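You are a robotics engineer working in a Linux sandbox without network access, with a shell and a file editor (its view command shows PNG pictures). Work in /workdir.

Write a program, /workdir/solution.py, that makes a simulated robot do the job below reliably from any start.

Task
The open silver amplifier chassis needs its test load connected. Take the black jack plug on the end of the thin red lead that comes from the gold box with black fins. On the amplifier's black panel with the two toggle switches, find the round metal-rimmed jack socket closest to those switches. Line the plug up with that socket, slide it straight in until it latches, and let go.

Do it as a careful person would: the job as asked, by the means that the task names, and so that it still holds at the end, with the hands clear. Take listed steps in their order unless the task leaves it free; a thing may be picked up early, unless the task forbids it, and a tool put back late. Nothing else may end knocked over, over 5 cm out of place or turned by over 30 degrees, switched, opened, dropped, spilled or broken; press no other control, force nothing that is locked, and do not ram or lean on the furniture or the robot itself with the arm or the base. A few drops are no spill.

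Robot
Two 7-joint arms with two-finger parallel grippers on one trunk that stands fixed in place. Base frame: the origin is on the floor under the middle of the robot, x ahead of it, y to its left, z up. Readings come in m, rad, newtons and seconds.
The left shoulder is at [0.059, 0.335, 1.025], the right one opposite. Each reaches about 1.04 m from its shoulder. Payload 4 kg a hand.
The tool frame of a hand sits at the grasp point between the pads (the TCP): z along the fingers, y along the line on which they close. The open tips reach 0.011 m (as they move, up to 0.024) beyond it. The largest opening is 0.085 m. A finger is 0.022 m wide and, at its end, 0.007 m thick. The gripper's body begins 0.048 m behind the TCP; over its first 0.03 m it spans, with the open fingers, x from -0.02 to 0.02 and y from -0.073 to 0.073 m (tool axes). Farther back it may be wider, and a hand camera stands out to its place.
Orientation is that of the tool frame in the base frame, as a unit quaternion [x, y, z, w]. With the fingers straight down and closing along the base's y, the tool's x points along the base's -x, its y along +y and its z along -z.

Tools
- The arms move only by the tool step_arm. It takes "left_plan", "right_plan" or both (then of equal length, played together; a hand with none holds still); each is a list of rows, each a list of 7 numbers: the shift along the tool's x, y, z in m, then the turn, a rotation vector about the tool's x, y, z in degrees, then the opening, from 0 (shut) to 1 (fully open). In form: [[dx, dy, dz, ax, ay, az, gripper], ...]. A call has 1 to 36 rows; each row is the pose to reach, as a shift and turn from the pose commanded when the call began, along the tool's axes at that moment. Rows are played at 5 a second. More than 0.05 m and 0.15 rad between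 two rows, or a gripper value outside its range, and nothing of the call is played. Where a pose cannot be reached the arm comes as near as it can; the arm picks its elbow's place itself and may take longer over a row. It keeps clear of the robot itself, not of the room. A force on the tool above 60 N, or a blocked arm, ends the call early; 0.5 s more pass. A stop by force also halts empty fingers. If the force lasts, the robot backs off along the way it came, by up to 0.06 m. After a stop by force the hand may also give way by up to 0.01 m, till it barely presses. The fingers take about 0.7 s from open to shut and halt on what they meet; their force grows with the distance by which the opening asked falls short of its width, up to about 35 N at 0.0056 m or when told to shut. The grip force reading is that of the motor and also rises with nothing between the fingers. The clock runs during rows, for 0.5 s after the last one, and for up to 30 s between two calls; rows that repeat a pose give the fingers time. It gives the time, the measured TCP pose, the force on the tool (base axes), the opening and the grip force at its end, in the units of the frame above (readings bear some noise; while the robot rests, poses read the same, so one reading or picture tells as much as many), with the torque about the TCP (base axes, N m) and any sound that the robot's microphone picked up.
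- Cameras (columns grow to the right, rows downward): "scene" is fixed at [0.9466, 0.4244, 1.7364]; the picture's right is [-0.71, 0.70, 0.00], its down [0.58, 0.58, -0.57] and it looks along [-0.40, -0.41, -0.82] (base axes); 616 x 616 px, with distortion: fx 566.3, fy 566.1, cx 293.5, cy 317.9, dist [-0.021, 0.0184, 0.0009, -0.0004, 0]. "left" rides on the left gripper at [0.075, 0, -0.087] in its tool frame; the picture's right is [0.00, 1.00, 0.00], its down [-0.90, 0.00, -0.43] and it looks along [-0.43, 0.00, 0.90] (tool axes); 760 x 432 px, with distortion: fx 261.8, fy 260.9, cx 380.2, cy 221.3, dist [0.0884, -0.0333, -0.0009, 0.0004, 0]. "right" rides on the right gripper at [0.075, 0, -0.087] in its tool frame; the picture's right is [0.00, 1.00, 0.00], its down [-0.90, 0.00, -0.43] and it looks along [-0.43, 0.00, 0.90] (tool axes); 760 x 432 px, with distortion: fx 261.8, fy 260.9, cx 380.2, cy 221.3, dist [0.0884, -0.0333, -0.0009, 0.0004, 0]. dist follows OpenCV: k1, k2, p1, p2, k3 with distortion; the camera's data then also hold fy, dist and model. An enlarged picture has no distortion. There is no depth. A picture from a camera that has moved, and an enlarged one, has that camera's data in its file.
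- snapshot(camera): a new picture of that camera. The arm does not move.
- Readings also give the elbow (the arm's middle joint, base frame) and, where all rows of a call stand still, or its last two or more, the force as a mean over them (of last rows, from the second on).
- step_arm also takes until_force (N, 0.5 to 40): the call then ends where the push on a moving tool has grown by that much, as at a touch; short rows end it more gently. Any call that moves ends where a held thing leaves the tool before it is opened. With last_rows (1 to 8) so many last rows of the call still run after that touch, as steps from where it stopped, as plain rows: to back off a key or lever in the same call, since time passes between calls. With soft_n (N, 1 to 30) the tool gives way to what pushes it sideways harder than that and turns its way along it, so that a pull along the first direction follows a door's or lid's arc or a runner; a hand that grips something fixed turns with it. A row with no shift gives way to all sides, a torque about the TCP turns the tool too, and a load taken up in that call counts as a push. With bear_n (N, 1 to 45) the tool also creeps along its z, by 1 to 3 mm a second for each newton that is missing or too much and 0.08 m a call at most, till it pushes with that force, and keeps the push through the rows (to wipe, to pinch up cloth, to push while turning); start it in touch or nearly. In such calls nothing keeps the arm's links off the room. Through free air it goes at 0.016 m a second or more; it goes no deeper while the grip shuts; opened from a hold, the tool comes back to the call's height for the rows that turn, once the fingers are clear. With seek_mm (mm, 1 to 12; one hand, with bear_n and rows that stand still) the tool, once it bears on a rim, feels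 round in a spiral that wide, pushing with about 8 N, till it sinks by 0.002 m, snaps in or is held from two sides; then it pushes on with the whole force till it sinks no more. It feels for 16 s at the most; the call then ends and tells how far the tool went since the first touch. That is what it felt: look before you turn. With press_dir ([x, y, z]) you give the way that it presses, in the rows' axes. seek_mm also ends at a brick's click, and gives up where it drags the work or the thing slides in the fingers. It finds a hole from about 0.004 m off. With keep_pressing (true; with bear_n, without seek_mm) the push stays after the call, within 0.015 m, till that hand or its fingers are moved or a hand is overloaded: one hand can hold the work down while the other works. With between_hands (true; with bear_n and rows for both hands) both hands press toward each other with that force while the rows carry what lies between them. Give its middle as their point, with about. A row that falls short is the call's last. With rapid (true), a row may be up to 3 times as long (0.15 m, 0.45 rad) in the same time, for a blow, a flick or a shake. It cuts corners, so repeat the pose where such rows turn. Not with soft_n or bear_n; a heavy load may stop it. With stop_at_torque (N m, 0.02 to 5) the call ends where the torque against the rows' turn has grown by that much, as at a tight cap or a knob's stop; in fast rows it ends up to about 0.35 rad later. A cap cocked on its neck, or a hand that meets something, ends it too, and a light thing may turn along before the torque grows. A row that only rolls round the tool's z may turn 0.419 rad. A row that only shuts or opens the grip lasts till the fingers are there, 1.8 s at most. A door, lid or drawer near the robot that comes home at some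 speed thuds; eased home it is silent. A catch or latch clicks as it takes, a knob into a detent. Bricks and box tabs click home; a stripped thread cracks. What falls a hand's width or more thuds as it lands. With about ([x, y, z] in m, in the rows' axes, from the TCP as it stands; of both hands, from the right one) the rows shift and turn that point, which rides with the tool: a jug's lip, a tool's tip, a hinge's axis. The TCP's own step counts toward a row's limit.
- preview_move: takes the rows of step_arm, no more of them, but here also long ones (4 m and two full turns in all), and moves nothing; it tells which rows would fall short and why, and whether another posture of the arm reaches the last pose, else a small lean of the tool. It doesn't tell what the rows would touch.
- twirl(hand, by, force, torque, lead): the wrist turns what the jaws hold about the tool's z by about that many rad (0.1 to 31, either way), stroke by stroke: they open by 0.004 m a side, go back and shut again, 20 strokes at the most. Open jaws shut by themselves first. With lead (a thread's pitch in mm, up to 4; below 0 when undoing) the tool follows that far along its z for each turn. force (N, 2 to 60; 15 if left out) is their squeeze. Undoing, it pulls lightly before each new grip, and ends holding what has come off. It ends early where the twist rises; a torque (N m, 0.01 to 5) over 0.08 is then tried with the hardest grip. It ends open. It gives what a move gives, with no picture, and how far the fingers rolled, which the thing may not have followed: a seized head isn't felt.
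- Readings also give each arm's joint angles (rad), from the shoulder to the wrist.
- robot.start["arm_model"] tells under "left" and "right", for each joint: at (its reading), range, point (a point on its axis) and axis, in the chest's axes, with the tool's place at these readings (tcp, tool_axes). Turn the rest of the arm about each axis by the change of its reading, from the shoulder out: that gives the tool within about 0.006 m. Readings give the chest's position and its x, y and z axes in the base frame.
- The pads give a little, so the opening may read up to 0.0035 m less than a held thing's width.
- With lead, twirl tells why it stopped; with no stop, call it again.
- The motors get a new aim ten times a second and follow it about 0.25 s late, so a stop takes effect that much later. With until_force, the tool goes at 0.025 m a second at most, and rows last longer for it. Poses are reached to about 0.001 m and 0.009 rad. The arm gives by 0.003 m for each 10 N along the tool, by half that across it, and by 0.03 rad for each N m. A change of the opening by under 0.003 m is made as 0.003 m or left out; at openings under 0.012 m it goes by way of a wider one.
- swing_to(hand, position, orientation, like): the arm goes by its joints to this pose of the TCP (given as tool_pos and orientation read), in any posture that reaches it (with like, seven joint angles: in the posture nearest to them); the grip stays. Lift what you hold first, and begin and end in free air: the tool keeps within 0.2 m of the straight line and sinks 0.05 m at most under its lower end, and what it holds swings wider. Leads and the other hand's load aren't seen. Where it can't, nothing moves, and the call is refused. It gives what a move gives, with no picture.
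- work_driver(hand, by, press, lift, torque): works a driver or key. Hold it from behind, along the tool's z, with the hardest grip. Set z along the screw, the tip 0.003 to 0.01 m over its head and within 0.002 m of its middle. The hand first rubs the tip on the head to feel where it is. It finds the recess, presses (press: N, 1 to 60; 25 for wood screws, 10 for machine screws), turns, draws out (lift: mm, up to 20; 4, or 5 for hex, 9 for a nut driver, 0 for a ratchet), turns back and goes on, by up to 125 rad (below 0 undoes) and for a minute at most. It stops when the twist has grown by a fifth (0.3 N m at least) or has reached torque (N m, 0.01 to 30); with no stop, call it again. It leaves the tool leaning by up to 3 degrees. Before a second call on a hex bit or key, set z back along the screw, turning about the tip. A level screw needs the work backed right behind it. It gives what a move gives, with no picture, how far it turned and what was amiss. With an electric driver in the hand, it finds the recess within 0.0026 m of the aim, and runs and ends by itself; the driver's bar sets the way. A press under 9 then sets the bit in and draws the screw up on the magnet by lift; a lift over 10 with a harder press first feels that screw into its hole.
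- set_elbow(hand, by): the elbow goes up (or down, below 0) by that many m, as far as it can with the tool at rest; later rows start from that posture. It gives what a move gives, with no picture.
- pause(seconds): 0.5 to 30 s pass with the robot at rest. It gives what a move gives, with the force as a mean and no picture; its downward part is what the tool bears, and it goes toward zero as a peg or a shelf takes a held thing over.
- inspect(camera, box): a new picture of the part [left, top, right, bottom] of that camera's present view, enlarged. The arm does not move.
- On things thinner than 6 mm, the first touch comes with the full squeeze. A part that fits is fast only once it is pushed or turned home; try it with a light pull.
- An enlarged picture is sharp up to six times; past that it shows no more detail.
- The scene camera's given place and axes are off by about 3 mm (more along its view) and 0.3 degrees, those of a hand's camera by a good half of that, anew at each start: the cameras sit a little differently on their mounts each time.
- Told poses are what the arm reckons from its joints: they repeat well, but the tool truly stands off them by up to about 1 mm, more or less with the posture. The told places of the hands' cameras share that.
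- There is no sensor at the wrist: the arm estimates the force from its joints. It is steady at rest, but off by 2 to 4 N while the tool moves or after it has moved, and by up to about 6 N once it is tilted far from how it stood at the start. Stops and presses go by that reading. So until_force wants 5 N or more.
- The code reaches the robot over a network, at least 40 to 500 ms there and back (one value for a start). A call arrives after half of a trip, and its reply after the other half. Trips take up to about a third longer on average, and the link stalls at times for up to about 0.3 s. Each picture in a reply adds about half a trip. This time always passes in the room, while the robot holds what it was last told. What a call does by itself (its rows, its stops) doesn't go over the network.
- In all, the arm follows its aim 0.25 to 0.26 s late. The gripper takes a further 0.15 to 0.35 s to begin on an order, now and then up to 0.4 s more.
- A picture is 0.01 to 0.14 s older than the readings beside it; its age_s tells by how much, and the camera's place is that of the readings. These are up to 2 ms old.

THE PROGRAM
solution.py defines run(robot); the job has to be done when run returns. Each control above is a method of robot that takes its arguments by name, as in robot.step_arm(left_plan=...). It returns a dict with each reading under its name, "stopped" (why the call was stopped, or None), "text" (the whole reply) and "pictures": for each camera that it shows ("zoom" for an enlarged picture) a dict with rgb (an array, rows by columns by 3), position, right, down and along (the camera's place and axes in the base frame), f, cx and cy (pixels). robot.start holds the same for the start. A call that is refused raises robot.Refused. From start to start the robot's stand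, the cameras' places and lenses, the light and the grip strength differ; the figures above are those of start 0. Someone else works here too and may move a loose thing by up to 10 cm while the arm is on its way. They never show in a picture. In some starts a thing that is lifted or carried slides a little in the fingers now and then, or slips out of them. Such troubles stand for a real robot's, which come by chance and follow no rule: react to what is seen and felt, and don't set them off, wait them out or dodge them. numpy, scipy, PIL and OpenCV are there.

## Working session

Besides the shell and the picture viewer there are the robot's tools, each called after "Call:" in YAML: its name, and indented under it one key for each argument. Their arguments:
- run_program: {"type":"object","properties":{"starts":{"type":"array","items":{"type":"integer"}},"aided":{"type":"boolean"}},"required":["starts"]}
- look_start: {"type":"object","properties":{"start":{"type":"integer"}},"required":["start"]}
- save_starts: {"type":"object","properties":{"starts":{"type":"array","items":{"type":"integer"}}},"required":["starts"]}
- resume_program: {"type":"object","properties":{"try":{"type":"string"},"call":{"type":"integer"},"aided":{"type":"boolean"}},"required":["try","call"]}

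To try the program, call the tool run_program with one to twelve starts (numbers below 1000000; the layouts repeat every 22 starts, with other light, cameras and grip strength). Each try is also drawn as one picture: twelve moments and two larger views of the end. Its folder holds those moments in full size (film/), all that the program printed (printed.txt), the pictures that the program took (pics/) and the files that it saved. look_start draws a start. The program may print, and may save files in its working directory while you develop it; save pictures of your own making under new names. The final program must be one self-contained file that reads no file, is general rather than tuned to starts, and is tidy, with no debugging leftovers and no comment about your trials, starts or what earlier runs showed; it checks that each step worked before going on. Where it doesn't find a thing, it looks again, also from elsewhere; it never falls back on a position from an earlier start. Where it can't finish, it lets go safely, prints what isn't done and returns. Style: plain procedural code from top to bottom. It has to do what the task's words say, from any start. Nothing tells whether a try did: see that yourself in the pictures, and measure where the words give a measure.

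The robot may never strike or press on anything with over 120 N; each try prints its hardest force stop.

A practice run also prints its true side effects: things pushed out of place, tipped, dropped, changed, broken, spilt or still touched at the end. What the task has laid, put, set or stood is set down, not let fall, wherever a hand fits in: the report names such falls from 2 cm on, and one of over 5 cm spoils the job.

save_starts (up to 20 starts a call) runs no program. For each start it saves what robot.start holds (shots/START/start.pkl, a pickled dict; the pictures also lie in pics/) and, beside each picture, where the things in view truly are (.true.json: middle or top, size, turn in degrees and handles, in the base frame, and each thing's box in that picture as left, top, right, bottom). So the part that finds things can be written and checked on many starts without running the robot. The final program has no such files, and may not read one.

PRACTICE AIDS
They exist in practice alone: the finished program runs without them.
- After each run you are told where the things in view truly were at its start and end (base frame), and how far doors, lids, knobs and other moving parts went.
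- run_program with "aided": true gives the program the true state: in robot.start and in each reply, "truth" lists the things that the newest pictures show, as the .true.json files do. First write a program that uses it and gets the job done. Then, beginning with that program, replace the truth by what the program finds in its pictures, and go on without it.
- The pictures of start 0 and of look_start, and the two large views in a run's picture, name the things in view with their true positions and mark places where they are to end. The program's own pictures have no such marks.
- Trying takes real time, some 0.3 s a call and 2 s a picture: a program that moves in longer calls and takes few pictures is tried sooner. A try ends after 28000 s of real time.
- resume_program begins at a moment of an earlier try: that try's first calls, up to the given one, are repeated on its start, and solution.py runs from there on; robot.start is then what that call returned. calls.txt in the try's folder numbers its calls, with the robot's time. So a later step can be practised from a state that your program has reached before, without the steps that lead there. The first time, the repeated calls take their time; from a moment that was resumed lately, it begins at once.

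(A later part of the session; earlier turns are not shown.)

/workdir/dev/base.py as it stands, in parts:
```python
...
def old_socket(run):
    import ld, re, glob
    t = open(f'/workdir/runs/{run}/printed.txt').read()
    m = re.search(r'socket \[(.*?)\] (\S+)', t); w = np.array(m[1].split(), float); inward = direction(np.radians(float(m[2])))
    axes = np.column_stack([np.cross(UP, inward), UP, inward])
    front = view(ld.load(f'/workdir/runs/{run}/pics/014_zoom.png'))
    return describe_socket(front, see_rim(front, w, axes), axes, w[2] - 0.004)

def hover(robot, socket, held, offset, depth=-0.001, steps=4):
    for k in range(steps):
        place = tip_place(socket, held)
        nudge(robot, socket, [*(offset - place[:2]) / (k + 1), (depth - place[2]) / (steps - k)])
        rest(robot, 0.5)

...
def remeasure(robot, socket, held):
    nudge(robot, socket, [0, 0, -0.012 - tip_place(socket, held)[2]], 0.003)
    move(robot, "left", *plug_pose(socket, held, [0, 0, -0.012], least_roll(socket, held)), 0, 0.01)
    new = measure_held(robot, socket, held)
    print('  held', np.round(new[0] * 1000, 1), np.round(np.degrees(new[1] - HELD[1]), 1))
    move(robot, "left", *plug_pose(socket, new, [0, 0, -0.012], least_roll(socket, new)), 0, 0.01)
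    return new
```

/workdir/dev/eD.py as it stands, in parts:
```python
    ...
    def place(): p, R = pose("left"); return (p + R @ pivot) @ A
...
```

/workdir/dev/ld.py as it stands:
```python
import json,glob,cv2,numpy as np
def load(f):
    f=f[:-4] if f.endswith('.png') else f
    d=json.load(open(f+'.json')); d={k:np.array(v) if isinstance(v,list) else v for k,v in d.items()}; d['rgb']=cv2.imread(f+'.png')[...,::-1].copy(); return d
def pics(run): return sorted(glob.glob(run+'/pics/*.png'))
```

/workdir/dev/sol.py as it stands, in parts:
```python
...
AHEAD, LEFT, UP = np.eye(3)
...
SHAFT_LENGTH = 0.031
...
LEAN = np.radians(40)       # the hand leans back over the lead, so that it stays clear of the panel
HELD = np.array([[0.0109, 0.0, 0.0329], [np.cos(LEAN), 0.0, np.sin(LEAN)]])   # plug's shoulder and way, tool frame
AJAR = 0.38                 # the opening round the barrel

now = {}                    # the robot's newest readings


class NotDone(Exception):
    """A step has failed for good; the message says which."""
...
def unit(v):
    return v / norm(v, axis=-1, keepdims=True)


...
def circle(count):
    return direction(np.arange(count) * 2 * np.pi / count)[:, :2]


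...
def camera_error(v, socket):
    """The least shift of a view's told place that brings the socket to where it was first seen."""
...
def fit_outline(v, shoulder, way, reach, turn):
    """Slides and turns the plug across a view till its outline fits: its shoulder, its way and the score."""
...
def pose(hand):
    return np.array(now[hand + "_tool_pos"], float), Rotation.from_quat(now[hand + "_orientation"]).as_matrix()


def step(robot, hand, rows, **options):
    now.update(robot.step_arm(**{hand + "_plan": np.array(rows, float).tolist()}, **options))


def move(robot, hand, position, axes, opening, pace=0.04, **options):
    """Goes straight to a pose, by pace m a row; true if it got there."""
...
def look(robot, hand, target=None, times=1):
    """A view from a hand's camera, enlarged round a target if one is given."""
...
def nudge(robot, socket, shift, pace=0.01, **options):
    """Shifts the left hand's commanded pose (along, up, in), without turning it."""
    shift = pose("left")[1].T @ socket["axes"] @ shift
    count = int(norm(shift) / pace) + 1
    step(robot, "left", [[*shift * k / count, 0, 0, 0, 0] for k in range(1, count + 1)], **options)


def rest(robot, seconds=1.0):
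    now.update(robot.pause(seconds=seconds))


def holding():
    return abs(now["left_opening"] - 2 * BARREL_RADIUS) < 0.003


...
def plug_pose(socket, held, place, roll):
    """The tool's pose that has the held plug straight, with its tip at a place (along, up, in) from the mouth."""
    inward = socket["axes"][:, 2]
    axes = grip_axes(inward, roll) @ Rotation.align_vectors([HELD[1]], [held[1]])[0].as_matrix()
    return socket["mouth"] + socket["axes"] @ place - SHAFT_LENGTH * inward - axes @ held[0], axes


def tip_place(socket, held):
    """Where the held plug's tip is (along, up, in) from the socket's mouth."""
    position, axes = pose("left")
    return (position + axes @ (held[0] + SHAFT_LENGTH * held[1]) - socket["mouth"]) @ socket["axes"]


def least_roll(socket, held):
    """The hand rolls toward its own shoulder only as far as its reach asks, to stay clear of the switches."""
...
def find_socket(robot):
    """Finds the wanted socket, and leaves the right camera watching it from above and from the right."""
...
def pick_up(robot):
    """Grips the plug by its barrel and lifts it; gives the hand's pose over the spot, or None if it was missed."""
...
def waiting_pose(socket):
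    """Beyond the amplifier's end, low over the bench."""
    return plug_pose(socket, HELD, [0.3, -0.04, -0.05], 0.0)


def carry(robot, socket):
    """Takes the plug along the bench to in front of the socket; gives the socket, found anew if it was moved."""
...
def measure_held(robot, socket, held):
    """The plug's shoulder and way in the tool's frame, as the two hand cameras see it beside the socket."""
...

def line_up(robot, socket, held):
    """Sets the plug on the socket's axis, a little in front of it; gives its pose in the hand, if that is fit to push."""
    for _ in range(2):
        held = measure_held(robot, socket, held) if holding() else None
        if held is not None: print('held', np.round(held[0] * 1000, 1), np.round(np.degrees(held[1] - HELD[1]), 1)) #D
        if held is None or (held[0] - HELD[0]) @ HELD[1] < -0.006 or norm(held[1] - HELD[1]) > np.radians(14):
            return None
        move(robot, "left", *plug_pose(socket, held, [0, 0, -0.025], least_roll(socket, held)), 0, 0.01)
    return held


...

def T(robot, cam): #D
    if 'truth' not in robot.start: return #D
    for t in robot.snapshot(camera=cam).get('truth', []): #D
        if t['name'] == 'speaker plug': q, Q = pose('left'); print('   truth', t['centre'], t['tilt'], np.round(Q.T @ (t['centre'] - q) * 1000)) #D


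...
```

Call:
resume_program:
  try: "023_start3"
  call: 61

```text
start 3: the program ran to its end; ended at 432 s after 260 calls; force stops 0; side effects: load plug is still touched; picture: runs/030_start3/film.png
truly, at the start (base frame, m): speaker plug middle [0.628, 0.43, 0.752], turned -177.0 degrees; internal speaker jack middle [0.714, -0.274, 0.896], turned -91.0 degrees; fuse cap middle [0.694, -0.15, 0.896], turned -91.0 degrees; amplifier power switch middle [0.689, -0.207, 0.886], turned to -18.0 degrees (shut -18.0, open 18.0); amplifier standby switch middle [0.688, -0.234, 0.892], turned to 18.0 degrees (shut -18.0, open 18.0); power valve middle [0.736, -0.113, 0.831], turned -91.0 degrees; power valve middle [0.734, -0.183, 0.831], turned -91.0 degrees; rectifier valve middle [0.737, -0.047, 0.833], turned -91.0 degrees; valve shield middle [0.732, -0.267, 0.836], turned -91.0 degrees
truly, at the end (base frame, m): speaker plug middle [0.664, -0.267, 0.892], turned -86.0 degrees; internal speaker jack middle [0.715, -0.274, 0.896], turned -92.0 degrees; amplifier standby switch middle [0.69, -0.233, 0.892], turned to 18.0 degrees (shut -18.0, open 18.0); amplifier power switch middle [0.69, -0.206, 0.886], turned to -18.0 degrees (shut -18.0, open 18.0); valve shield middle [0.733, -0.267, 0.836], turned -92.0 degrees; fuse cap middle [0.696, -0.149, 0.896], turned -92.0 degrees; valve shield middle [0.732, -0.312, 0.836], turned -92.0 degrees; power valve middle [0.736, -0.182, 0.831], turned -92.0 degrees; valve shield middle [0.731, -0.358, 0.836], turned -92.0 degrees; amplifier chassis middle [0.788, -0.28, 0.858], turned -92.0 degrees; power valve middle [0.738, -0.112, 0.831], turned -92.0 degrees; valve shield middle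 [0.729, -0.444, 0.836], turned -92.0 degrees; valve shield middle [0.727, -0.49, 0.836], turned -92.0 degrees; fibreboard middle [0.805, -0.355, 0.753], turned -91.0 degrees; rectifier valve middle [0.74, -0.046, 0.833], turned -92.0 degrees; bass knob middle [0.884, -0.214, 0.89], turned to -50.0 degrees (shut -140.0, open 140.0)
truly, parts that move: amplifier power switch turns from -18 (shut) to 18 (open) degrees: -18 at the start, -18 to -18 on the way, -18 at the end; amplifier standby switch turns from -18 (shut) to 18 (open) degrees: 18 at the start, 18 to 18 on the way, 18 at the end; bass knob turns from -140 (shut) to 140 (open) degrees: -50 at the start, -50 to -50 on the way, -50 at the end
  held [ 8.1  0.4 33.1] [ 0.2 -0.4 -0.2]
[0. 0.] [-1.5  0.   1.8] [ 4.  2. -7.] [0.4 0.1 4. ] [ 0. -0. -5.] [ 0.5 -0.   9. ] [ 4. -0. -2.]  IN  held [ 7.6  0.7 32.8] [ 0.1  0.1 -0.2]
[0. 0.] [-0.9  0.   1.4] [ 3.  0. -2.] [ 0.6 -0.5  0.8] [ 1.  1. -5.] [ 0.9 -0.4  1.2] [ 2. -1. -6.] row 16  -  held [ 7.7  0.7 33.1] [-0.1  0.7  0.1]
[0. 0.] [-1.3 -0.3  1.6] [ 3. -0. -2.] [ 0.1 -0.   1.2] [ 3.  1. -4.] [-0.2 -0.3  6.2] [ 4.  1. -1.]  IN  held [ 7.6  0.7 32.8] [-0.3  0.1  0.3]
[0. 0.] [-1.1 -0.2  1.4] [ 1. -0. -2.] [ 0.6 -0.1  0.9] [-1. -1. -3.] [ 1.4 -0.   1.5] [ 2. -0. -5.] row 11  -  held [ 7.4  1.  33. ] [-0.3  0.6  0.4]
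[0.5 0.2] [-0.3  0.2  2.1] [ 1. -1. -2.] [-0.  -0.1  1.8] [-1.  0. -4.] [ 0.3 -0.6  6.2] [ 3.  0. -1.]  IN  held [ 7.3  1.  32.7] [-0.2  0.9  0.2]
[0.1 0.5] [-1.2  0.2  1. ] [ 2. -0. -2.] [0.7 0.2 0.8] [-0.  0. -3.] [ 0.2 -0.4  5.7] [ 3.  0. -2.]  IN  held [ 7.7  1.2 32.8] [-0.2  0.9  0.2]
[-0.4  0.3] [-2.   0.1  1.4] [ 3.  1. -3.] [0.4 0.2 1. ] [ 2.  1. -5.] [-0.7  0.4  6.2] [ 4.  0. -3.]  IN  held [ 7.7  0.9 32.7] [-0.3  0.6  0.4]
[-0.5 -0.2] [-1.6  0.   1.5] [ 3.  0. -3.] [ 0.3 -0.2  1.6] [ 2.  0. -2.] [-0.4 -0.6  5.6] [ 5. -0. -3.]  IN  held [ 7.7  1.  32.7] [ 0.2  0.1 -0.3]
[-0.  -0.5] [-0.5 -0.4  2. ] [ 2.  1. -3.] [ 0.8 -0.6  1.3] [-2. -0. -3.] [ 1.  -0.3  5.5] [ 3. -0. -2.]  IN  held [ 7.8  1.2 32.5] [ 0.5  0.9 -0.6]
[ 0.4 -0.3] [-0.1 -0.1  2. ] [ 2. -0. -1.] [ 0.5 -0.2  0.8] [-1. -0. -3.] [ 5.  -1.4  1.5] [ 2. -1. -4.] row 20  -
```

```bash
cd /workdir; cat > dev/eJ.py <<'E'

def feel(robot, socket, held, error, tilt=18, off=0.0013):
    tip = held[0] + SHAFT_LENGTH * held[1]
    R = pose("left")[1]
    side = unit(np.cross(held[1], [0, 0, 1.0])); side = side * np.sign((R @ side) @ socket["axes"][:, 0])
    turn = np.cross(side, held[1]) * tilt          # swings the rear toward side
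    turn *= np.sign(np.cross(turn, -held[1]) @ side)
    step(robot, "left", [[0, 0, 0, *turn * k / 6, 0] for k in range(1, 7)], about=tip.tolist())
    s = ((R @ side) @ socket["axes"])[:2]
    hover(robot, socket, held, error - off * s, -0.002, 5)
    nudge(robot, socket, [0, 0, 0.007], 0.0002, until_force=5)
    a = tip_place(socket, held); fa = np.array(now["left_ft_force"]) @ socket["axes"]
    T = pose("left")[1].T @ socket["axes"]
    k = np.arange(37)
    lateral = np.interp(k, [0, 10, 20, 32], [0, off + 0.0013, off + 0.0013, off])
    depth = np.interp(k, [0, 10, 16, 28, 36], [0, 0.0002, 0.0009, 0.002, 0.0045])
    back = np.interp(k, [14, 32], [0, 1])
    rows = np.column_stack([np.column_stack([np.outer(lateral, s), depth]) @ T.T, np.outer(back, -turn), np.zeros(37)])[1:]
    step(robot, "left", rows, about=tip.tolist(), until_force=6)
    b = tip_place(socket, held)
    sp = np.array([[s[0], -s[1], 0], [s[1], s[0], 0], [0, 0, 1]])
    print(np.round(error @ sp[:2, :2] * 1000, 1), np.round(a @ sp * 1000, 1), np.round(fa @ sp), np.round(b @ sp * 1000, 1), np.round(np.array(now["left_ft_force"]) @ socket["axes"] @ sp), (now["stopped"] or '')[11:18], 'IN' if b[2] > 0.004 else '-', end='')

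def run(robot):
    now.update(robot.start)
    socket = old_socket('RUN')
    held = HELD
    for error in [np.zeros(2)] * 6 + list(0.0005 * circle(6)):
        held = remeasure(robot, socket, held)
        feel(robot, socket, held, error)
E
cat dev/sol.py dev/base.py dev/eJ.py | sed 's/RUN/023_start3/' > solution.py; sed -n 58,63p runs/023_start1/calls.txt
```

```text
58 74.7 s inspect
59 75.0 s snapshot
60 75.3 s inspect
61 77.1 s step_arm
62 78.0 s step_arm
63 79.1 s pause
```

Call:
resume_program:
  try: "023_start3"
  call: 61

```text
start 3: the program ran to its end; ended at 478 s after 300 calls; force stops 0; side effects: load plug is still touched; picture: runs/031_start3/film.png
truly, at the start (base frame, m): speaker plug middle [0.628, 0.43, 0.752], turned -177.0 degrees; internal speaker jack middle [0.714, -0.274, 0.896], turned -91.0 degrees; fuse cap middle [0.694, -0.15, 0.896], turned -91.0 degrees; amplifier power switch middle [0.689, -0.207, 0.886], turned to -18.0 degrees (shut -18.0, open 18.0); amplifier standby switch middle [0.688, -0.234, 0.892], turned to 18.0 degrees (shut -18.0, open 18.0); power valve middle [0.736, -0.113, 0.831], turned -91.0 degrees; power valve middle [0.734, -0.183, 0.831], turned -91.0 degrees; rectifier valve middle [0.737, -0.047, 0.833], turned -91.0 degrees; valve shield middle [0.732, -0.267, 0.836], turned -91.0 degrees
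truly, at the end (base frame, m): speaker plug middle [0.672, -0.272, 0.896], turned -89.0 degrees; internal speaker jack middle [0.715, -0.274, 0.896], turned -92.0 degrees; amplifier standby switch middle [0.69, -0.233, 0.892], turned to 18.0 degrees (shut -18.0, open 18.0); amplifier power switch middle [0.69, -0.206, 0.886], turned to -18.0 degrees (shut -18.0, open 18.0); valve shield middle [0.734, -0.267, 0.836], turned -92.0 degrees; fuse cap middle [0.696, -0.149, 0.896], turned -92.0 degrees; valve shield middle [0.732, -0.312, 0.836], turned -92.0 degrees; power valve middle [0.736, -0.182, 0.831], turned -92.0 degrees; valve shield middle [0.731, -0.358, 0.836], turned -92.0 degrees; amplifier chassis middle [0.788, -0.28, 0.858], turned -92.0 degrees; power valve middle [0.738, -0.112, 0.831], turned -92.0 degrees; valve shield middle [0.729, -0.444, 0.836], turned -92.0 degrees; fibreboard middle [0.805, -0.355, 0.753], turned -91.0 degrees; bass knob middle [0.884, -0.214, 0.89], turned to -50.0 degrees (shut -140.0, open 140.0); valve shield middle [0.727, -0.49, 0.836], turned -92.0 degrees; rectifier valve middle [0.74, -0.046, 0.833], turned -92.0 degrees
truly, parts that move: amplifier power switch turns from -18 (shut) to 18 (open) degrees: -18 at the start, -18 to -18 on the way, -18 at the end; amplifier standby switch turns from -18 (shut) to 18 (open) degrees: 18 at the start, 18 to 18 on the way, 18 at the end; bass knob turns from -140 (shut) to 140 (open) degrees: -50 at the start, -50 to -50 on the way, -50 at the end
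  held [ 7.9  0.7 32.8] [ 0.1 -0.6 -0.2]
[0. 0.] [-0.8 -0.2  1.5] [ 3. -0. -3.] [-0.1 -0.   6.7] [ 4. -1. -1.]  IN  held [ 8.3  0.5 33.1] [ 0.1 -0.1 -0.1]
[0. 0.] [-0.8 -0.4  2.1] [ 3.  0. -3.] [ 0.6 -0.5  7. ] [ 3. -1. -2.]  IN  held [ 8.   0.9 32.8] [ 0.4  0.6 -0.5]
[0. 0.] [-0.5 -0.2  1.8] [ 1.  0. -3.] [0.6 0.1 6.2] [ 4.  1. -3.]  IN  held [ 8.1  1.1 32.8] [ 0.1  0.9 -0.1]
[0. 0.] [-1.9 -0.5  1.3] [ 2. -1. -3.] [-0.6  0.2  5.8] [ 4. -0. -2.]  IN  held [ 8.   0.7 32.6] [ 0.1  0.3 -0.1]
[0. 0.] [-0.1  0.   2.2] [ 1.  0. -2.] [0.5 0.6 6.5] [ 3. -0. -2.]  IN  held [ 7.9  1.3 32.9] [ 0.2  0.6 -0.2]
[0. 0.] [-1.3 -0.6  1.4] [ 2. -1. -2.] [-0.2 -1.2  5.6] [ 4.  1. -1.]  IN  held [ 8.4  1.1 32.7] [ 1.   0.9 -1.2]
[0.5 0.2] [-0.6  0.   2.8] [ 1. -1. -2.] [0.8 0.6 7.6] [ 1. -1. -2.]  IN  held [ 8.2  1.4 32.8] [ 0.3  1.  -0.4]
[0.1 0.5] [-2.   0.1  1.4] [ 3.  2. -6.] [-0.2  0.7  8.9] [ 2. -1. -3.]  IN  held [ 8.   1.4 32.7] [ 0.1  0.9 -0.1]
[-0.4  0.3] [-1.5  0.2  1.3] [ 2.  1. -3.] [-0.6 -0.2  6. ] [ 5. -0. -2.]  IN  held [ 8.1  1.2 33. ] [ 0.3  0.3 -0.3]
[-0.5 -0.2] [-1.4 -0.1  1.4] [ 3.  1. -2.] [ 0.5 -0.8  5.9] [ 3. -0. -2.]  IN  held [ 8.1  1.4 33. ] [ 0.6  1.  -0.7]
[-0.1 -0.5] [-1.4 -0.4  1.5] [ 2. -1. -3.] [ 0.3 -0.5  6. ] [ 2. -0. -2.]  IN  held [ 8.3  1.4 32.7] [ 0.7  0.9 -0.8]
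[ 0.4 -0.3] [-1.3 -0.2  1.5] [ 4.  1. -5.] [ 0.4 -0.3  9.8] [ 1. -1. -2.]  IN
```

```bash
cd /workdir; python3 - <<'E'
s=open('dev/sol.py').read()
s=s.replace("[[0.0109, 0.0, 0.0329],","[[0.01, 0.0, 0.0355],")
s=s.replace('''AJAR = 0.38                 # the opening round the barrel
''','''AJAR = 0.38                 # the opening round the barrel
SLANT = 18                  # degrees by which the plug is slanted while its tip finds the hole
SEAT = 0.003                # how far past the socket's mouth the shoulder of a latched plug is seen
''')
a=s.index("def line_up"); b=s.index("def T(robot")
s=s[:a]+'''def hold_before(robot, socket, held, distance):
    """Sets the plug straight on the socket's axis, with its tip this far in front of the mouth."""
    return move(robot, "left", *plug_pose(socket, held, [0, 0, -distance], least_roll(socket, held)), 0, 0.01)


def line_up(robot, socket, held):
    """Lines the plug up by sight; gives its pose in the hand, or None if that is not fit to push."""
    held = measure_held(robot, socket, held) if holding() else None
    if held is not None: print('held', np.round(held[0] * 1000, 1), np.round(np.degrees(held[1] - HELD[1]), 1)) #D
    if held is None or (held[0] - HELD[0]) @ HELD[1] < -0.006 or norm(held[1] - HELD[1]) > np.radians(14):
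        return None
    return held if hold_before(robot, socket, held, 0.012) else None


def feel_in(robot, socket, held):
    """Gets the tip past the rim; true if it did.

    The hole has less play than the arm. So the plug is slanted till one edge of its end dips into the hole,
    is eased against the hole's wall, and is set straight as it goes in."""
    tip, turn = (held[0] + SHAFT_LENGTH * held[1]).tolist(), np.cross(held[1], [0, SLANT, 0])
    aside = -0.0013 * (pose("left")[1][:, 1] @ socket["axes"]) * [1, 1, 0]
    step(robot, "left", [[0, 0, 0, *turn * k / 6, 0] for k in range(1, 7)], about=tip)
    for k in range(5):          # each stop lands a little off, so the sideways error is averaged over them
        error = [0, 0, -0.002] - aside - tip_place(socket, held)
        nudge(robot, socket, error / [k + 1, k + 1, 5 - k])
        rest(robot, 0.5)
    nudge(robot, socket, [0, 0, 0.007], 0.0002, until_force=5)
    touch = tip_place(socket, held) #D
    rows = np.arange(1, 37)
    path = np.outer(np.interp(rows, [0, 10, 20, 32], [0, 2, 2, 1]), aside)
    path[:, 2] = np.interp(rows, [0, 10, 16, 28, 36], [0, 0.0002, 0.0009, 0.002, 0.0045])
    turns = np.outer(np.interp(rows, [14, 32], [0, 1]), -turn)
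    step(robot, "left", np.column_stack([path @ socket["axes"].T @ pose("left")[1], turns, 0 * rows]), about=tip, until_force=6)
    print('feel', np.round(touch * 1000, 1), np.round(tip_place(socket, held) * 1000, 1), (now["stopped"] or '')[11:18]) #D
    return not now["stopped"] and tip_place(socket, held)[2] > 0.0035


def push_home(robot, socket):
    """Pushes straight on, a little harder each time, and eases off; true if the latch was heard."""
    inward = (pose("left")[1].T @ socket["axes"][:, 2]).tolist()
    for force in (12, 16, 20, 23, 26):
        step(robot, "left", np.zeros((12, 7)), bear_n=force, soft_n=2, press_dir=inward)
        latched = "heard: snap" in now["text"]
        if latched:
            break
    step(robot, "left", np.zeros((12, 7)), bear_n=2, soft_n=2, press_dir=inward)
    print('push', force, latched, now["left_ft_force"], now["left_joint angles"][3]) #D
    return latched


def insert(robot, socket):
    """Brings the held plug home; where that fails, the hand goes back to its waiting place. True if it latched."""
    held = line_up(robot, socket, HELD)
    for _ in range(8):
        held = None if held is None else line_up(robot, socket, held)
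        if held is None:
            break
        if feel_in(robot, socket, held) and push_home(robot, socket):
            return True
        nudge(robot, socket, [0, 0, -0.012 - tip_place(socket, held)[2]], 0.003)
        hold_before(robot, socket, held, 0.012)
    nudge(robot, socket, [0, 0, -0.03])
    move(robot, "left", *waiting_pose(socket), 0, 0.025)
    return False


def let_go(robot, way):
    """Opens only a little, as the switches are near, and draws the hand back over the lead."""
    before = pose("left")[0] #D
    step(robot, "left", [[0, 0, 0, 0, 0, 0, 0.21]])
    position, axes = pose("left")
    print('spring', np.round((position - before) @ axes * 1000, 1)) #D
    move(robot, "left", position - 0.012 * (axes[:, 2] + way), axes, 0.21, 0.004)
    move(robot, "left", position - 0.012 * way - 0.12 * axes[:, 2], axes, AJAR, 0.02)


def seated(robot, socket):
    """Whether the right camera shows the barrel right against the socket."""
    inward = socket["axes"][:, 2]
    v = look(robot, "right", socket["mouth"] - 0.015 * inward, 5)
    error = camera_error(v, socket)
    if error is None:
        return False
    seat = socket["mouth"] + SEAT * inward
    shoulder, _, score = fit_outline(dict(v, eye=v["eye"] + error), seat, inward, 0.012, 0.1)
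    print('seated', np.round((shoulder - seat) @ socket["axes"] * 1000, 1), round(score, 2)) #D
    return score > 0.6 and norm(shoulder - seat) < 0.002


def put_back(robot, spot):
    """Takes the left hand back over the spot where the plug lay and, if it holds the plug, sets it down there."""
    position, axes = spot
    move(robot, "left", position, axes, 0, 0.025)
    if holding():
        move(robot, "left", position - 0.045 * UP, axes, 0, 0.002, until_force=6)
        step(robot, "left", [[0, 0, 0, 0, 0, 0, AJAR]])


def stand_back(robot):
    """Lifts the left hand clear and returns the arm to the posture in which it began."""
    move(robot, "left", pose("left")[0] + 0.12 * UP, pose("left")[1], AJAR, 0.02)
    now.update(robot.swing_to(hand="left", position=list(robot.start["left_tool_pos"]),
                              orientation=list(robot.start["left_orientation"]), like=list(robot.start["left_joint angles"])))


def run(robot):
    now.update(robot.start)
    spot = None
    try:
        socket = find_socket(robot)
        for _ in range(5):
            spot = pick_up(robot)
            if spot is not None:
                socket = carry(robot, socket)
                if holding() and insert(robot, socket):
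                    break
                put_back(robot, spot)
            print('AGAIN', spot is not None, now['clock']) #D
            stand_back(robot)
        else:
            raise NotDone("the plug could not be brought into the socket")
        let_go(robot, socket["axes"][:, 2])
        if not seated(robot, socket):
            raise NotDone("the plug latched, but it is not seen to sit against the socket")
        print("The plug is latched in the socket next to the switches.")
    except (NotDone, robot.Refused) as problem:
        print("Not done:", problem)
        if spot is not None and holding():
            put_back(robot, spot)
            stand_back(robot)


'''+s[b:]
open('dev/sol.py','w').write(s)
E
cp dev/sol.py solution.py; python3 -c "import solution"
```

```text
(no output)
```

Call:
run_program:
  starts: [1,3,11,17,18,19,20,21]

```text
start 1: the program ran to its end; ended at 124 s after 83 calls; force stops 0; side effects: none; picture: runs/032_start1/film.png
truly, at the start (base frame, m): speaker plug middle [0.628, 0.33, 0.752], turned -177.0 degrees; internal speaker jack middle [0.714, -0.374, 0.896], turned -91.0 degrees; fuse cap middle [0.694, -0.25, 0.896], turned -91.0 degrees; amplifier power switch middle [0.689, -0.307, 0.886], turned to -18.0 degrees (shut -18.0, open 18.0); amplifier standby switch middle [0.688, -0.334, 0.892], turned to 18.0 degrees (shut -18.0, open 18.0)
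truly, at the end (base frame, m): speaker plug middle [0.694, -0.373, 0.896], turned -91.0 degrees; internal speaker jack middle [0.715, -0.374, 0.896], turned -91.0 degrees; amplifier standby switch middle [0.689, -0.334, 0.892], turned to 18.0 degrees (shut -18.0, open 18.0); amplifier power switch middle [0.69, -0.307, 0.886], turned to -18.0 degrees (shut -18.0, open 18.0); fuse cap middle [0.696, -0.25, 0.896], turned -91.0 degrees; power valve middle [0.736, -0.283, 0.831], turned -91.0 degrees; valve shield middle [0.733, -0.367, 0.836], turned -91.0 degrees; valve shield middle [0.731, -0.458, 0.836], turned -91.0 degrees; power valve middle [0.737, -0.213, 0.831], turned -91.0 degrees; valve shield middle [0.729, -0.544, 0.836], turned -91.0 degrees; valve shield middle [0.732, -0.413, 0.836], turned -91.0 degrees; amplifier chassis middle [0.788, -0.381, 0.858], turned -91.0 degrees; valve shield middle [0.728, -0.59, 0.836], turned -91.0 degrees; rectifier valve middle [0.739, -0.147, 0.833], turned -91.0 degrees; valve shield middle [0.727, -0.636, 0.836], turned -91.0 degrees; bass knob middle [0.883, -0.314, 0.89], turned to -50.0 degrees (shut -140.0, open 140.0)
truly, parts that move: amplifier power switch turns from -18 (shut) to 18 (open) degrees: -18 at the start, -18 to -18 on the way, -18 at the end; amplifier standby switch turns from -18 (shut) to 18 (open) degrees: 18 at the start, 18 to 18 on the way, 18 at the end; reverb knob turns from -140 (shut) to 140 (open) degrees: -50 at the start, -50 to -50 on the way, -50 at the end; bass knob turns from -140 (shut) to 140 (open) degrees: -50 at the start, -50 to -50 on the way, -50 at the end; right power valve retainer turns from 0 (shut) to 14 (open) degrees: -0 at the start, -0 to -0 on the way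, -0 at the end; left power valve retainer turns from 0 (shut) to 14 (open) degrees: -0 at the start, -0 to -0 on the way, -0 at the end; rectifier retainer turns from 0 (shut) to 14 (open) degrees: -0 at the start, -0 to -0 on the way, -0 at the end
socket [ 0.7001 -0.3757  0.8958] -1.58
grip [0.626 0.306 0.771] 0.0133 25.9
held [ 6.4  1.3 33.8] [-0.2 -0.1  0.3]
held [ 7.1  1.4 34.2] [-0.3 -0.1  0.4]
feel [-1.  -0.1  1.1] [-0.5 -1.1  5. ] 
push 20 True [-2.4, -1.2, -2.7] 0.777
spring [ 2.6 -2.   0.4]
seated [-0.   0.   0.2] 1.01
The plug is latched in the socket next to the switches.

start 3: the program ran to its end; ended at 116 s after 84 calls; force stops 0; side effects: none; picture: runs/032_start3/film.png
truly, at the start (base frame, m): speaker plug middle [0.628, 0.43, 0.752], turned -177.0 degrees; internal speaker jack middle [0.714, -0.274, 0.896], turned -91.0 degrees; fuse cap middle [0.694, -0.15, 0.896], turned -91.0 degrees; amplifier power switch middle [0.689, -0.207, 0.886], turned to -18.0 degrees (shut -18.0, open 18.0); amplifier standby switch middle [0.688, -0.234, 0.892], turned to 18.0 degrees (shut -18.0, open 18.0); power valve middle [0.736, -0.113, 0.831], turned -91.0 degrees; power valve middle [0.734, -0.183, 0.831], turned -91.0 degrees; rectifier valve middle [0.737, -0.047, 0.833], turned -91.0 degrees; valve shield middle [0.732, -0.267, 0.836], turned -91.0 degrees
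truly, at the end (base frame, m): speaker plug middle [0.695, -0.273, 0.896], turned -90.0 degrees; internal speaker jack middle [0.716, -0.274, 0.896], turned -91.0 degrees; amplifier standby switch middle [0.69, -0.234, 0.892], turned to 18.0 degrees (shut -18.0, open 18.0); amplifier power switch middle [0.69, -0.207, 0.886], turned to -18.0 degrees (shut -18.0, open 18.0); fuse cap middle [0.696, -0.15, 0.896], turned -91.0 degrees; valve shield middle [0.731, -0.358, 0.836], turned -91.0 degrees; valve shield middle [0.734, -0.267, 0.836], turned -91.0 degrees; valve shield middle [0.729, -0.444, 0.836], turned -91.0 degrees; power valve middle [0.736, -0.183, 0.831], turned -91.0 degrees; valve shield middle [0.732, -0.313, 0.836], turned -91.0 degrees; valve shield middle [0.728, -0.49, 0.836], turned -91.0 degrees; amplifier chassis middle [0.788, -0.281, 0.858], turned -91.0 degrees; power valve middle [0.738, -0.113, 0.831], turned -91.0 degrees; valve shield middle [0.727, -0.536, 0.836], turned -91.0 degrees; rectifier valve middle [0.739, -0.046, 0.833], turned -91.0 degrees; pine corner stand middle [0.769, -0.507, 0.815], turned -91.0 degrees
truly, parts that move: amplifier power switch turns from -18 (shut) to 18 (open) degrees: -18 at the start, -18 to -18 on the way, -18 at the end; amplifier standby switch turns from -18 (shut) to 18 (open) degrees: 18 at the start, 18 to 18 on the way, 18 at the end; bass knob turns from -140 (shut) to 140 (open) degrees: -50 at the start, -50 to -50 on the way, -50 at the end; reverb knob turns from -140 (shut) to 140 (open) degrees: -50 at the start, -50 to -50 on the way, -50 at the end; right power valve retainer turns from 0 (shut) to 14 (open) degrees: -0 at the start, -0 to -0 on the way, -0 at the end; left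 power valve retainer turns from 0 (shut) to 14 (open) degrees: -0 at the start, -0 to -0 on the way, -0 at the end; rectifier retainer turns from 0 (shut) to 14 (open) degrees: -0 at the start, -0 to -0 on the way, -0 at the end
socket [ 0.7001 -0.2734  0.8957] -1.19
grip [0.627 0.406 0.77 ] 0.0132 32.9
held [ 9.1  0.9 33.2] [-0.3 -0.4  0.4]
held [ 9.3  0.7 33.3] [-0.  -0.4  0. ]
feel [-0.3  0.3  2.3] [ 0.7 -1.4  6.1] 
push 23 True [-3.6, -1.3, -1.8] 0.946
spring [ 2.2 -1.2 -0.6]
seated [-0.1 -0.1 -0.1] 1.1
The plug is latched in the socket next to the switches.

start 11: the program ran to its end; ended at 126 s after 84 calls; force stops 0; side effects: none; picture: runs/032_start11/film.png
truly, at the start (base frame, m): speaker plug middle [0.628, 0.38, 0.752], turned -177.0 degrees; internal speaker jack middle [0.714, -0.324, 0.896], turned -91.0 degrees
truly, at the end (base frame, m): speaker plug middle [0.695, -0.323, 0.896], turned -90.0 degrees; internal speaker jack middle [0.716, -0.324, 0.896], turned -92.0 degrees; amplifier standby switch middle [0.69, -0.284, 0.892], turned to 18.0 degrees (shut -18.0, open 18.0); amplifier power switch middle [0.691, -0.257, 0.886], turned to -18.0 degrees (shut -18.0, open 18.0); fuse cap middle [0.696, -0.2, 0.896], turned -92.0 degrees; valve shield middle [0.731, -0.408, 0.836], turned -92.0 degrees; valve shield middle [0.734, -0.317, 0.836], turned -92.0 degrees; power valve middle [0.736, -0.233, 0.831], turned -92.0 degrees; valve shield middle [0.729, -0.494, 0.836], turned -92.0 degrees; valve shield middle [0.733, -0.363, 0.836], turned -92.0 degrees; amplifier chassis middle [0.788, -0.331, 0.858], turned -92.0 degrees; valve shield middle [0.728, -0.54, 0.836], turned -92.0 degrees; power valve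 middle [0.738, -0.163, 0.831], turned -92.0 degrees; valve shield middle [0.727, -0.586, 0.836], turned -92.0 degrees; rectifier valve middle [0.74, -0.097, 0.833], turned -92.0 degrees; treble knob middle [0.881, -0.365, 0.89], turned to -50.0 degrees (shut -140.0, open 140.0)
truly, parts that move: amplifier standby switch turns from -18 (shut) to 18 (open) degrees: 18 at the start, 18 to 18 on the way, 18 at the end; amplifier power switch turns from -18 (shut) to 18 (open) degrees: -18 at the start, -18 to -18 on the way, -18 at the end; bass knob turns from -140 (shut) to 140 (open) degrees: -50 at the start, -50 to -50 on the way, -50 at the end; reverb knob turns from -140 (shut) to 140 (open) degrees: -50 at the start, -50 to -50 on the way, -50 at the end; treble knob turns from -140 (shut) to 140 (open) degrees: -50 at the start, -50 to -50 on the way, -50 at the end; right power valve retainer turns from 0 (shut) to 14 (open) degrees: -0 at the start, -0 to -0 on the way, -0 at the end; left power valve retainer turns from 0 (shut) to 14 (open) degrees: -0 at the start, -0 to -0 on the way, -0 at the end; rectifier retainer turns from 0 (shut) to 14 (open) degrees: -0 at the start, -0 to -0 on the way, -0 at the end
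socket [ 0.7025 -0.324   0.8944] -1.63
grip [0.629 0.356 0.772] 0.0132 21.8
held [ 7.9 -1.2 35.4] [-0.5 -0.1  0.5]
held [ 8.7 -0.9 36.1] [-0.2  0.   0.2]
feel [-0.1 -0.5  2.1] [ 0.9 -0.3  6.6] 
push 23 True [-2.1, -1.2, -0.6] 0.632
spring [ 3.5 -2.5 -0.2]
seated [0.5 0.4 0.3] 1.05
The plug is latched in the socket next to the switches.

start 17: the program ran to its end; ended at 120 s after 83 calls; force stops 0; side effects: none; picture: runs/032_start17/film.png
truly, at the start (base frame, m): speaker plug middle [0.628, 0.38, 0.752], turned -177.0 degrees; internal speaker jack middle [0.714, -0.324, 0.896], turned -91.0 degrees; fuse cap middle [0.694, -0.2, 0.896], turned -91.0 degrees; amplifier power switch middle [0.689, -0.257, 0.886], turned to -18.0 degrees (shut -18.0, open 18.0); amplifier standby switch middle [0.688, -0.284, 0.892], turned to 18.0 degrees (shut -18.0, open 18.0); power valve middle [0.736, -0.163, 0.831], turned -91.0 degrees; power valve middle [0.734, -0.233, 0.831], turned -91.0 degrees; rectifier valve middle [0.737, -0.097, 0.833], turned -91.0 degrees; speaker lead middle [0.674, 0.235, 0.748]
truly, at the end (base frame, m): speaker plug middle [0.694, -0.323, 0.896], turned -92.0 degrees; internal speaker jack middle [0.715, -0.324, 0.896], turned -91.0 degrees; amplifier standby switch middle [0.689, -0.284, 0.892], turned to 18.0 degrees (shut -18.0, open 18.0); amplifier power switch middle [0.69, -0.257, 0.886], turned to -18.0 degrees (shut -18.0, open 18.0); fuse cap middle [0.695, -0.2, 0.896], turned -91.0 degrees; power valve middle [0.735, -0.233, 0.831], turned -91.0 degrees; valve shield middle [0.733, -0.317, 0.836], turned -91.0 degrees; valve shield middle [0.731, -0.408, 0.836], turned -91.0 degrees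; valve shield middle [0.729, -0.494, 0.836], turned -91.0 degrees; valve shield middle [0.732, -0.363, 0.836], turned -91.0 degrees; power valve middle [0.737, -0.163, 0.831], turned -91.0 degrees; amplifier chassis middle [0.787, -0.331, 0.858], turned -91.0 degrees; valve shield middle [0.727, -0.541, 0.836], turned -91.0 degrees; valve shield middle [0.726, -0.586, 0.836], turned -91.0 degrees; rectifier valve middle [0.739, -0.097, 0.833], turned -91.0 degrees; treble knob middle [0.881, -0.364, 0.89], turned to -50.0 degrees (shut -140.0, open 140.0)
truly, parts that move: amplifier power switch turns from -18 (shut) to 18 (open) degrees: -18 at the start, -18 to -18 on the way, -18 at the end; amplifier standby switch turns from -18 (shut) to 18 (open) degrees: 18 at the start, 18 to 18 on the way, 18 at the end; bass knob turns from -140 (shut) to 140 (open) degrees: -50 at the start, -50 to -50 on the way, -50 at the end; reverb knob turns from -140 (shut) to 140 (open) degrees: -50 at the start, -50 to -50 on the way, -50 at the end; treble knob turns from -140 (shut) to 140 (open) degrees: -50 at the start, -50 to -50 on the way, -50 at the end; right power valve retainer turns from 0 (shut) to 14 (open) degrees: -0 at the start, -0 to -0 on the way, -0 at the end; left power valve retainer turns from 0 (shut) to 14 (open) degrees: -0 at the start, -0 to -0 on the way, -0 at the end; rectifier retainer turns from 0 (shut) to 14 (open) degrees: -0 at the start, -0 to -0 on the way, -0 at the end
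socket [ 0.701  -0.3243  0.8953] -1.62
grip [0.627 0.354 0.771] 0.0133 32.0
held [ 9.7 -0.6 34.3] [ 1.2 -0.7 -1.5]
held [ 9.9 -0.9 34.1] [ 1.7  0.  -2.1]
feel [-1.1  1.1  1.9] [0.2 0.1 5.6] 
push 20 True [-3.2, -2.1, -1.7] 0.841
spring [ 3.1 -2.   0.4]
seated [ 0.4  0.3 -1.7] 1.02
The plug is latched in the socket next to the switches.

start 18: the program ran to its end; ended at 127 s after 83 calls; force stops 0; side effects: none; picture: runs/032_start18/film.png
truly, at the start (base frame, m): speaker plug middle [0.628, 0.38, 0.752], turned -177.0 degrees; internal speaker jack middle [0.714, -0.324, 0.896], turned -91.0 degrees
truly, at the end (base frame, m): speaker plug middle [0.694, -0.323, 0.896], turned -91.0 degrees; internal speaker jack middle [0.715, -0.324, 0.896], turned -91.0 degrees; amplifier standby switch middle [0.689, -0.284, 0.892], turned to 18.0 degrees (shut -18.0, open 18.0); amplifier power switch middle [0.69, -0.257, 0.886], turned to -18.0 degrees (shut -18.0, open 18.0); fuse cap middle [0.695, -0.2, 0.896], turned -91.0 degrees; power valve middle [0.735, -0.233, 0.831], turned -91.0 degrees; valve shield middle [0.733, -0.317, 0.836], turned -91.0 degrees; valve shield middle [0.731, -0.408, 0.836], turned -91.0 degrees; valve shield middle [0.729, -0.494, 0.836], turned -91.0 degrees; valve shield middle [0.732, -0.363, 0.836], turned -91.0 degrees; power valve middle [0.737, -0.163, 0.831], turned -91.0 degrees; amplifier chassis middle [0.787, -0.331, 0.858], turned -91.0 degrees; valve shield middle [0.728, -0.54, 0.836], turned -91.0 degrees; valve shield middle [0.726, -0.586, 0.836], turned -91.0 degrees; rectifier valve middle [0.739, -0.097, 0.833], turned -91.0 degrees; bass knob middle [0.883, -0.264, 0.89],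 turned to -50.0 degrees (shut -140.0, open 140.0)
truly, parts that move: amplifier standby switch turns from -18 (shut) to 18 (open) degrees: 18 at the start, 18 to 18 on the way, 18 at the end; amplifier power switch turns from -18 (shut) to 18 (open) degrees: -18 at the start, -18 to -18 on the way, -18 at the end; bass knob turns from -140 (shut) to 140 (open) degrees: -50 at the start, -50 to -50 on the way, -50 at the end; reverb knob turns from -140 (shut) to 140 (open) degrees: -50 at the start, -50 to -50 on the way, -50 at the end; right power valve retainer turns from 0 (shut) to 14 (open) degrees: -0 at the start, -0 to -0 on the way, -0 at the end; left power valve retainer turns from 0 (shut) to 14 (open) degrees: -0 at the start, -0 to -0 on the way, -0 at the end; rectifier retainer turns from 0 (shut) to 14 (open) degrees: -0 at the start, -0 to -0 on the way, -0 at the end
socket [ 0.7012 -0.3208  0.8968] -1.05
grip [0.627 0.353 0.77 ] 0.0133 29.9
held [13.2 -3.4 31.3] [ 2.6  0.3 -3.4]
held [14.1 -2.9 31.4] [ 2.7  0.2 -3.5]
feel [-0.5  0.7  3.2] [-0.  -0.5  5.7] 
push 20 True [-2.3, -1.2, -2.3] 0.78
spring [ 3.6 -2.1 -0.5]
seated [-0.1 -0.1 -0. ] 1.04
The plug is latched in the socket next to the switches.

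start 19: the program ran to its end; ended at 144 s after 83 calls; force stops 0; side effects: none; picture: runs/032_start19/film.png
truly, at the start (base frame, m): speaker plug middle [0.628, 0.38, 0.752], turned -177.0 degrees; internal speaker jack middle [0.714, -0.324, 0.896], turned -91.0 degrees; fuse cap middle [0.694, -0.2, 0.896], turned -91.0 degrees
truly, at the end (base frame, m): speaker plug middle [0.694, -0.324, 0.896], turned -90.0 degrees; internal speaker jack middle [0.715, -0.324, 0.896], turned -91.0 degrees; amplifier standby switch middle [0.689, -0.284, 0.892], turned to 18.0 degrees (shut -18.0, open 18.0); amplifier power switch middle [0.69, -0.257, 0.886], turned to -18.0 degrees (shut -18.0, open 18.0); fuse cap middle [0.695, -0.2, 0.896], turned -91.0 degrees; power valve middle [0.735, -0.233, 0.831], turned -91.0 degrees; valve shield middle [0.731, -0.408, 0.836], turned -91.0 degrees; valve shield middle [0.733, -0.317, 0.836], turned -91.0 degrees; valve shield middle [0.729, -0.494, 0.836], turned -91.0 degrees; valve shield middle [0.732, -0.363, 0.836], turned -91.0 degrees; amplifier chassis middle [0.787, -0.331, 0.858], turned -91.0 degrees; valve shield middle [0.728, -0.54, 0.836], turned -91.0 degrees; power valve middle [0.737, -0.163, 0.831], turned -91.0 degrees; valve shield middle [0.726, -0.586, 0.836], turned -91.0 degrees; rectifier valve middle [0.739, -0.097, 0.833], turned -91.0 degrees; treble knob middle [0.881, -0.364, 0.89], turned to -50.0 degrees (shut -140.0, open 140.0)
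truly, parts that move: amplifier standby switch turns from -18 (shut) to 18 (open) degrees: 18 at the start, 18 to 18 on the way, 18 at the end; amplifier power switch turns from -18 (shut) to 18 (open) degrees: -18 at the start, -18 to -18 on the way, -18 at the end; bass knob turns from -140 (shut) to 140 (open) degrees: -50 at the start, -50 to -50 on the way, -50 at the end; reverb knob turns from -140 (shut) to 140 (open) degrees: -50 at the start, -50 to -50 on the way, -50 at the end; treble knob turns from -140 (shut) to 140 (open) degrees: -50 at the start, -50 to -50 on the way, -50 at the end; right power valve retainer turns from 0 (shut) to 14 (open) degrees: -0 at the start, -0 to -0 on the way, -0 at the end; left power valve retainer turns from 0 (shut) to 14 (open) degrees: -0 at the start, -0 to -0 on the way, -0 at the end; rectifier retainer turns from 0 (shut) to 14 (open) degrees: -0 at the start, -0 to -0 on the way, -0 at the end
socket [ 0.6981 -0.3235  0.8933] -1.08
grip [0.628 0.356 0.771] 0.0133 32.9
held [ 7.  -1.6 32. ] [ 2.1  0.6 -2.6]
held [ 7.2 -1.5 32.1] [ 1.9  0.1 -2.3]
feel [-0.9  0.2  1.6] [-0.1 -0.3  6. ] 
push 20 True [-3.3, 2.2, -1.0] 0.731
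spring [ 3.8 -2.   0.3]
seated [-0.3 -0.2 -0.1] 1.08
The plug is latched in the socket next to the switches.

start 20: the program ran to its end; ended at 157 s after 109 calls; force stops 0; side effects: none; picture: runs/032_start20/film.png
truly, at the start (base frame, m): speaker plug middle [0.628, 0.38, 0.752], turned -177.0 degrees; internal speaker jack middle [0.714, -0.324, 0.896], turned -91.0 degrees; fuse cap middle [0.694, -0.2, 0.896], turned -91.0 degrees; amplifier power switch middle [0.689, -0.257, 0.886], turned to -18.0 degrees (shut -18.0, open 18.0); amplifier standby switch middle [0.688, -0.284, 0.892], turned to 18.0 degrees (shut -18.0, open 18.0); power valve middle [0.736, -0.163, 0.831], turned -91.0 degrees; rectifier valve middle [0.737, -0.097, 0.833], turned -91.0 degrees; power valve middle [0.734, -0.233, 0.831], turned -91.0 degrees; valve shield middle [0.732, -0.317, 0.836], turned -91.0 degrees
truly, at the end (base frame, m): speaker plug middle [0.695, -0.323, 0.896], turned -92.0 degrees; internal speaker jack middle [0.716, -0.324, 0.896], turned -91.0 degrees; amplifier standby switch middle [0.69, -0.284, 0.892], turned to 18.0 degrees (shut -18.0, open 18.0); amplifier power switch middle [0.69, -0.257, 0.886], turned to -18.0 degrees (shut -18.0, open 18.0); fuse cap middle [0.696, -0.2, 0.896], turned -91.0 degrees; power valve middle [0.736, -0.233, 0.831], turned -91.0 degrees; valve shield middle [0.734, -0.317, 0.836], turned -92.0 degrees; valve shield middle [0.731, -0.408, 0.836], turned -91.0 degrees; valve shield middle [0.729, -0.494, 0.836], turned -91.0 degrees; valve shield middle [0.733, -0.363, 0.836], turned -91.0 degrees; amplifier chassis middle [0.788, -0.331, 0.858], turned -91.0 degrees; power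 valve middle [0.738, -0.163, 0.831], turned -91.0 degrees; valve shield middle [0.728, -0.54, 0.836], turned -92.0 degrees; valve shield middle [0.727, -0.586, 0.836], turned -92.0 degrees; rectifier valve middle [0.74, -0.097, 0.833], turned -91.0 degrees; bass knob middle [0.884, -0.264, 0.89], turned to -50.0 degrees (shut -140.0, open 140.0)
truly, parts that move: amplifier power switch turns from -18 (shut) to 18 (open) degrees: -18 at the start, -18 to -18 on the way, -18 at the end; amplifier standby switch turns from -18 (shut) to 18 (open) degrees: 18 at the start, 18 to 18 on the way, 18 at the end; bass knob turns from -140 (shut) to 140 (open) degrees: -50 at the start, -50 to -50 on the way, -50 at the end; reverb knob turns from -140 (shut) to 140 (open) degrees: -50 at the start, -50 to -50 on the way, -50 at the end; right power valve retainer turns from 0 (shut) to 14 (open) degrees: -0 at the start, -0 to -0 on the way, -0 at the end; left power valve retainer turns from 0 (shut) to 14 (open) degrees: -0 at the start, -0 to -0 on the way, -0 at the end; rectifier retainer turns from 0 (shut) to 14 (open) degrees: -0 at the start, -0 to -0 on the way, -0 at the end
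socket [ 0.6983 -0.3249  0.8961] -0.94
grip [0.626 0.356 0.771] 0.0132 33.4
held [ 7.2  0.6 32.7] [ 0.8 -0.3 -1. ]
held [ 7.4  0.8 31.9] [ 1.  -0.1 -1.2]
feel [-1.5 -0.   1.8] [ 0.2 -0.3  2.5] row 26 
held [ 6.8  1.3 31.8] [ 2.   0.8 -2.5]
feel [-1.2  0.3  1.5] [-0.3 -0.6  6.2] 
push 23 True [-4.2, -1.9, -1.2] 0.766
spring [ 0.6 -1.2  0.5]
seated [ 0.4  0.3 -0. ] 1.08
The plug is latched in the socket next to the switches.

start 21: the program ran to its end; ended at 112 s after 83 calls; force stops 0; side effects: none; picture: runs/032_start21/film.png
truly, at the start (base frame, m): speaker plug middle [0.628, 0.38, 0.752], turned -177.0 degrees; internal speaker jack middle [0.714, -0.324, 0.896], turned -91.0 degrees; fuse cap middle [0.694, -0.2, 0.896], turned -91.0 degrees; amplifier power switch middle [0.689, -0.257, 0.886], turned to -18.0 degrees (shut -18.0, open 18.0); amplifier standby switch middle [0.688, -0.284, 0.892], turned to 18.0 degrees (shut -18.0, open 18.0); power valve middle [0.736, -0.163, 0.831], turned -91.0 degrees; rectifier valve middle [0.737, -0.097, 0.833], turned -91.0 degrees; power valve middle [0.734, -0.233, 0.831], turned -91.0 degrees; valve shield middle [0.732, -0.318, 0.836], turned -91.0 degrees; amplifier chassis middle [0.786, -0.331, 0.858], turned -91.0 degrees
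truly, at the end (base frame, m): speaker plug middle [0.694, -0.323, 0.896], turned -91.0 degrees; internal speaker jack middle [0.715, -0.324, 0.896], turned -91.0 degrees; amplifier standby switch middle [0.689, -0.284, 0.892], turned to 18.0 degrees (shut -18.0, open 18.0); amplifier power switch middle [0.69, -0.257, 0.886], turned to -18.0 degrees (shut -18.0, open 18.0); fuse cap middle [0.695, -0.2, 0.896], turned -91.0 degrees; valve shield middle [0.733, -0.317, 0.836], turned -91.0 degrees; power valve middle [0.735, -0.233, 0.831], turned -91.0 degrees; valve shield middle [0.731, -0.408, 0.836], turned -91.0 degrees; valve shield middle [0.729, -0.494, 0.836], turned -91.0 degrees; valve shield middle [0.732, -0.363, 0.836], turned -91.0 degrees; amplifier chassis middle [0.787, -0.331, 0.858], turned -91.0 degrees; valve shield middle [0.728, -0.54, 0.836], turned -91.0 degrees; power valve middle [0.737, -0.163, 0.831], turned -91.0 degrees; valve shield middle [0.726, -0.586, 0.836], turned -91.0 degrees; rectifier valve middle [0.739, -0.097, 0.833], turned -91.0 degrees; volume knob middle [0.877, -0.504, 0.89], turned to -140.0 degrees (shut -140.0, open 140.0)
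truly, parts that move: amplifier power switch turns from -18 (shut) to 18 (open) degrees: -18 at the start, -18 to -18 on the way, -18 at the end; amplifier standby switch turns from -18 (shut) to 18 (open) degrees: 18 at the start, 18 to 18 on the way, 18 at the end; bass knob turns from -140 (shut) to 140 (open) degrees: -50 at the start, -50 to -50 on the way, -50 at the end; reverb knob turns from -140 (shut) to 140 (open) degrees: -50 at the start, -50 to -50 on the way, -50 at the end; treble knob turns from -140 (shut) to 140 (open) degrees: -50 at the start, -50 to -50 on the way, -50 at the end; right power valve retainer turns from 0 (shut) to 14 (open) degrees: -0 at the start, -0 to -0 on the way, -0 at the end; left power valve retainer turns from 0 (shut) to 14 (open) degrees: -0 at the start, -0 to -0 on the way, -0 at the end; rectifier retainer turns from 0 (shut) to 14 (open) degrees: -0 at the start, -0 to -0 on the way, -0 at the end
socket [ 0.7011 -0.325   0.8973] -1.4
grip [0.628 0.355 0.771] 0.0132 27.0
held [10.2  0.9 33.1] [-0.1 -0.1  0.2]
held [10.6  0.9 33.7] [ 0. -0. -0.]
feel [-1.2  0.1  0.8] [1.1 0.3 6. ] 
push 20 True [-2.2, 0.1, 0.4] 0.707
spring [ 3.5 -2.3  0.3]
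seated [-0.1 -0.1 -0.1] 1.07
The plug is latched in the socket next to the switches.
```

```bash
cd /workdir; cp dev/sol.py dev/sol_v2.py; cat > dev/t10.py <<'E'
import sys; sys.path.insert(0,'dev')
import ld, cv2, numpy as np
out=[]
for r in sys.argv[1:]:
    f=ld.pics('runs/'+r)[-1]; im=cv2.imread(f)[100:300,280:480]
    out.append(cv2.resize(im,None,fx=2.4,fy=2.4,interpolation=cv2.INTER_CUBIC))
cv2.imwrite('pics/m.png',np.hstack(out))
E
python3 dev/t10.py 032_start17 032_start21 032_start19; tail -n 3 runs/032_start17/dbg.txt runs/032_start21/dbg.txt
```

```text
==> runs/032_start17/dbg.txt <==
 outline [-0.05 -0.25 -0.14] 0.99
 tie 0.72 [-1.2   1.07] [ 0.992  0.012 -0.003  0.986]
 outline [ 0.55 -1.75  0.43] 1.02

==> runs/032_start21/dbg.txt <==
 outline [ 0.   -0.88  0.  ] 1.33
 tie 0.71 [-1.63  1.03] [0.986 0.014 0.002 0.987]
 outline [-0.1  -0.12 -0.86] 1.07
```

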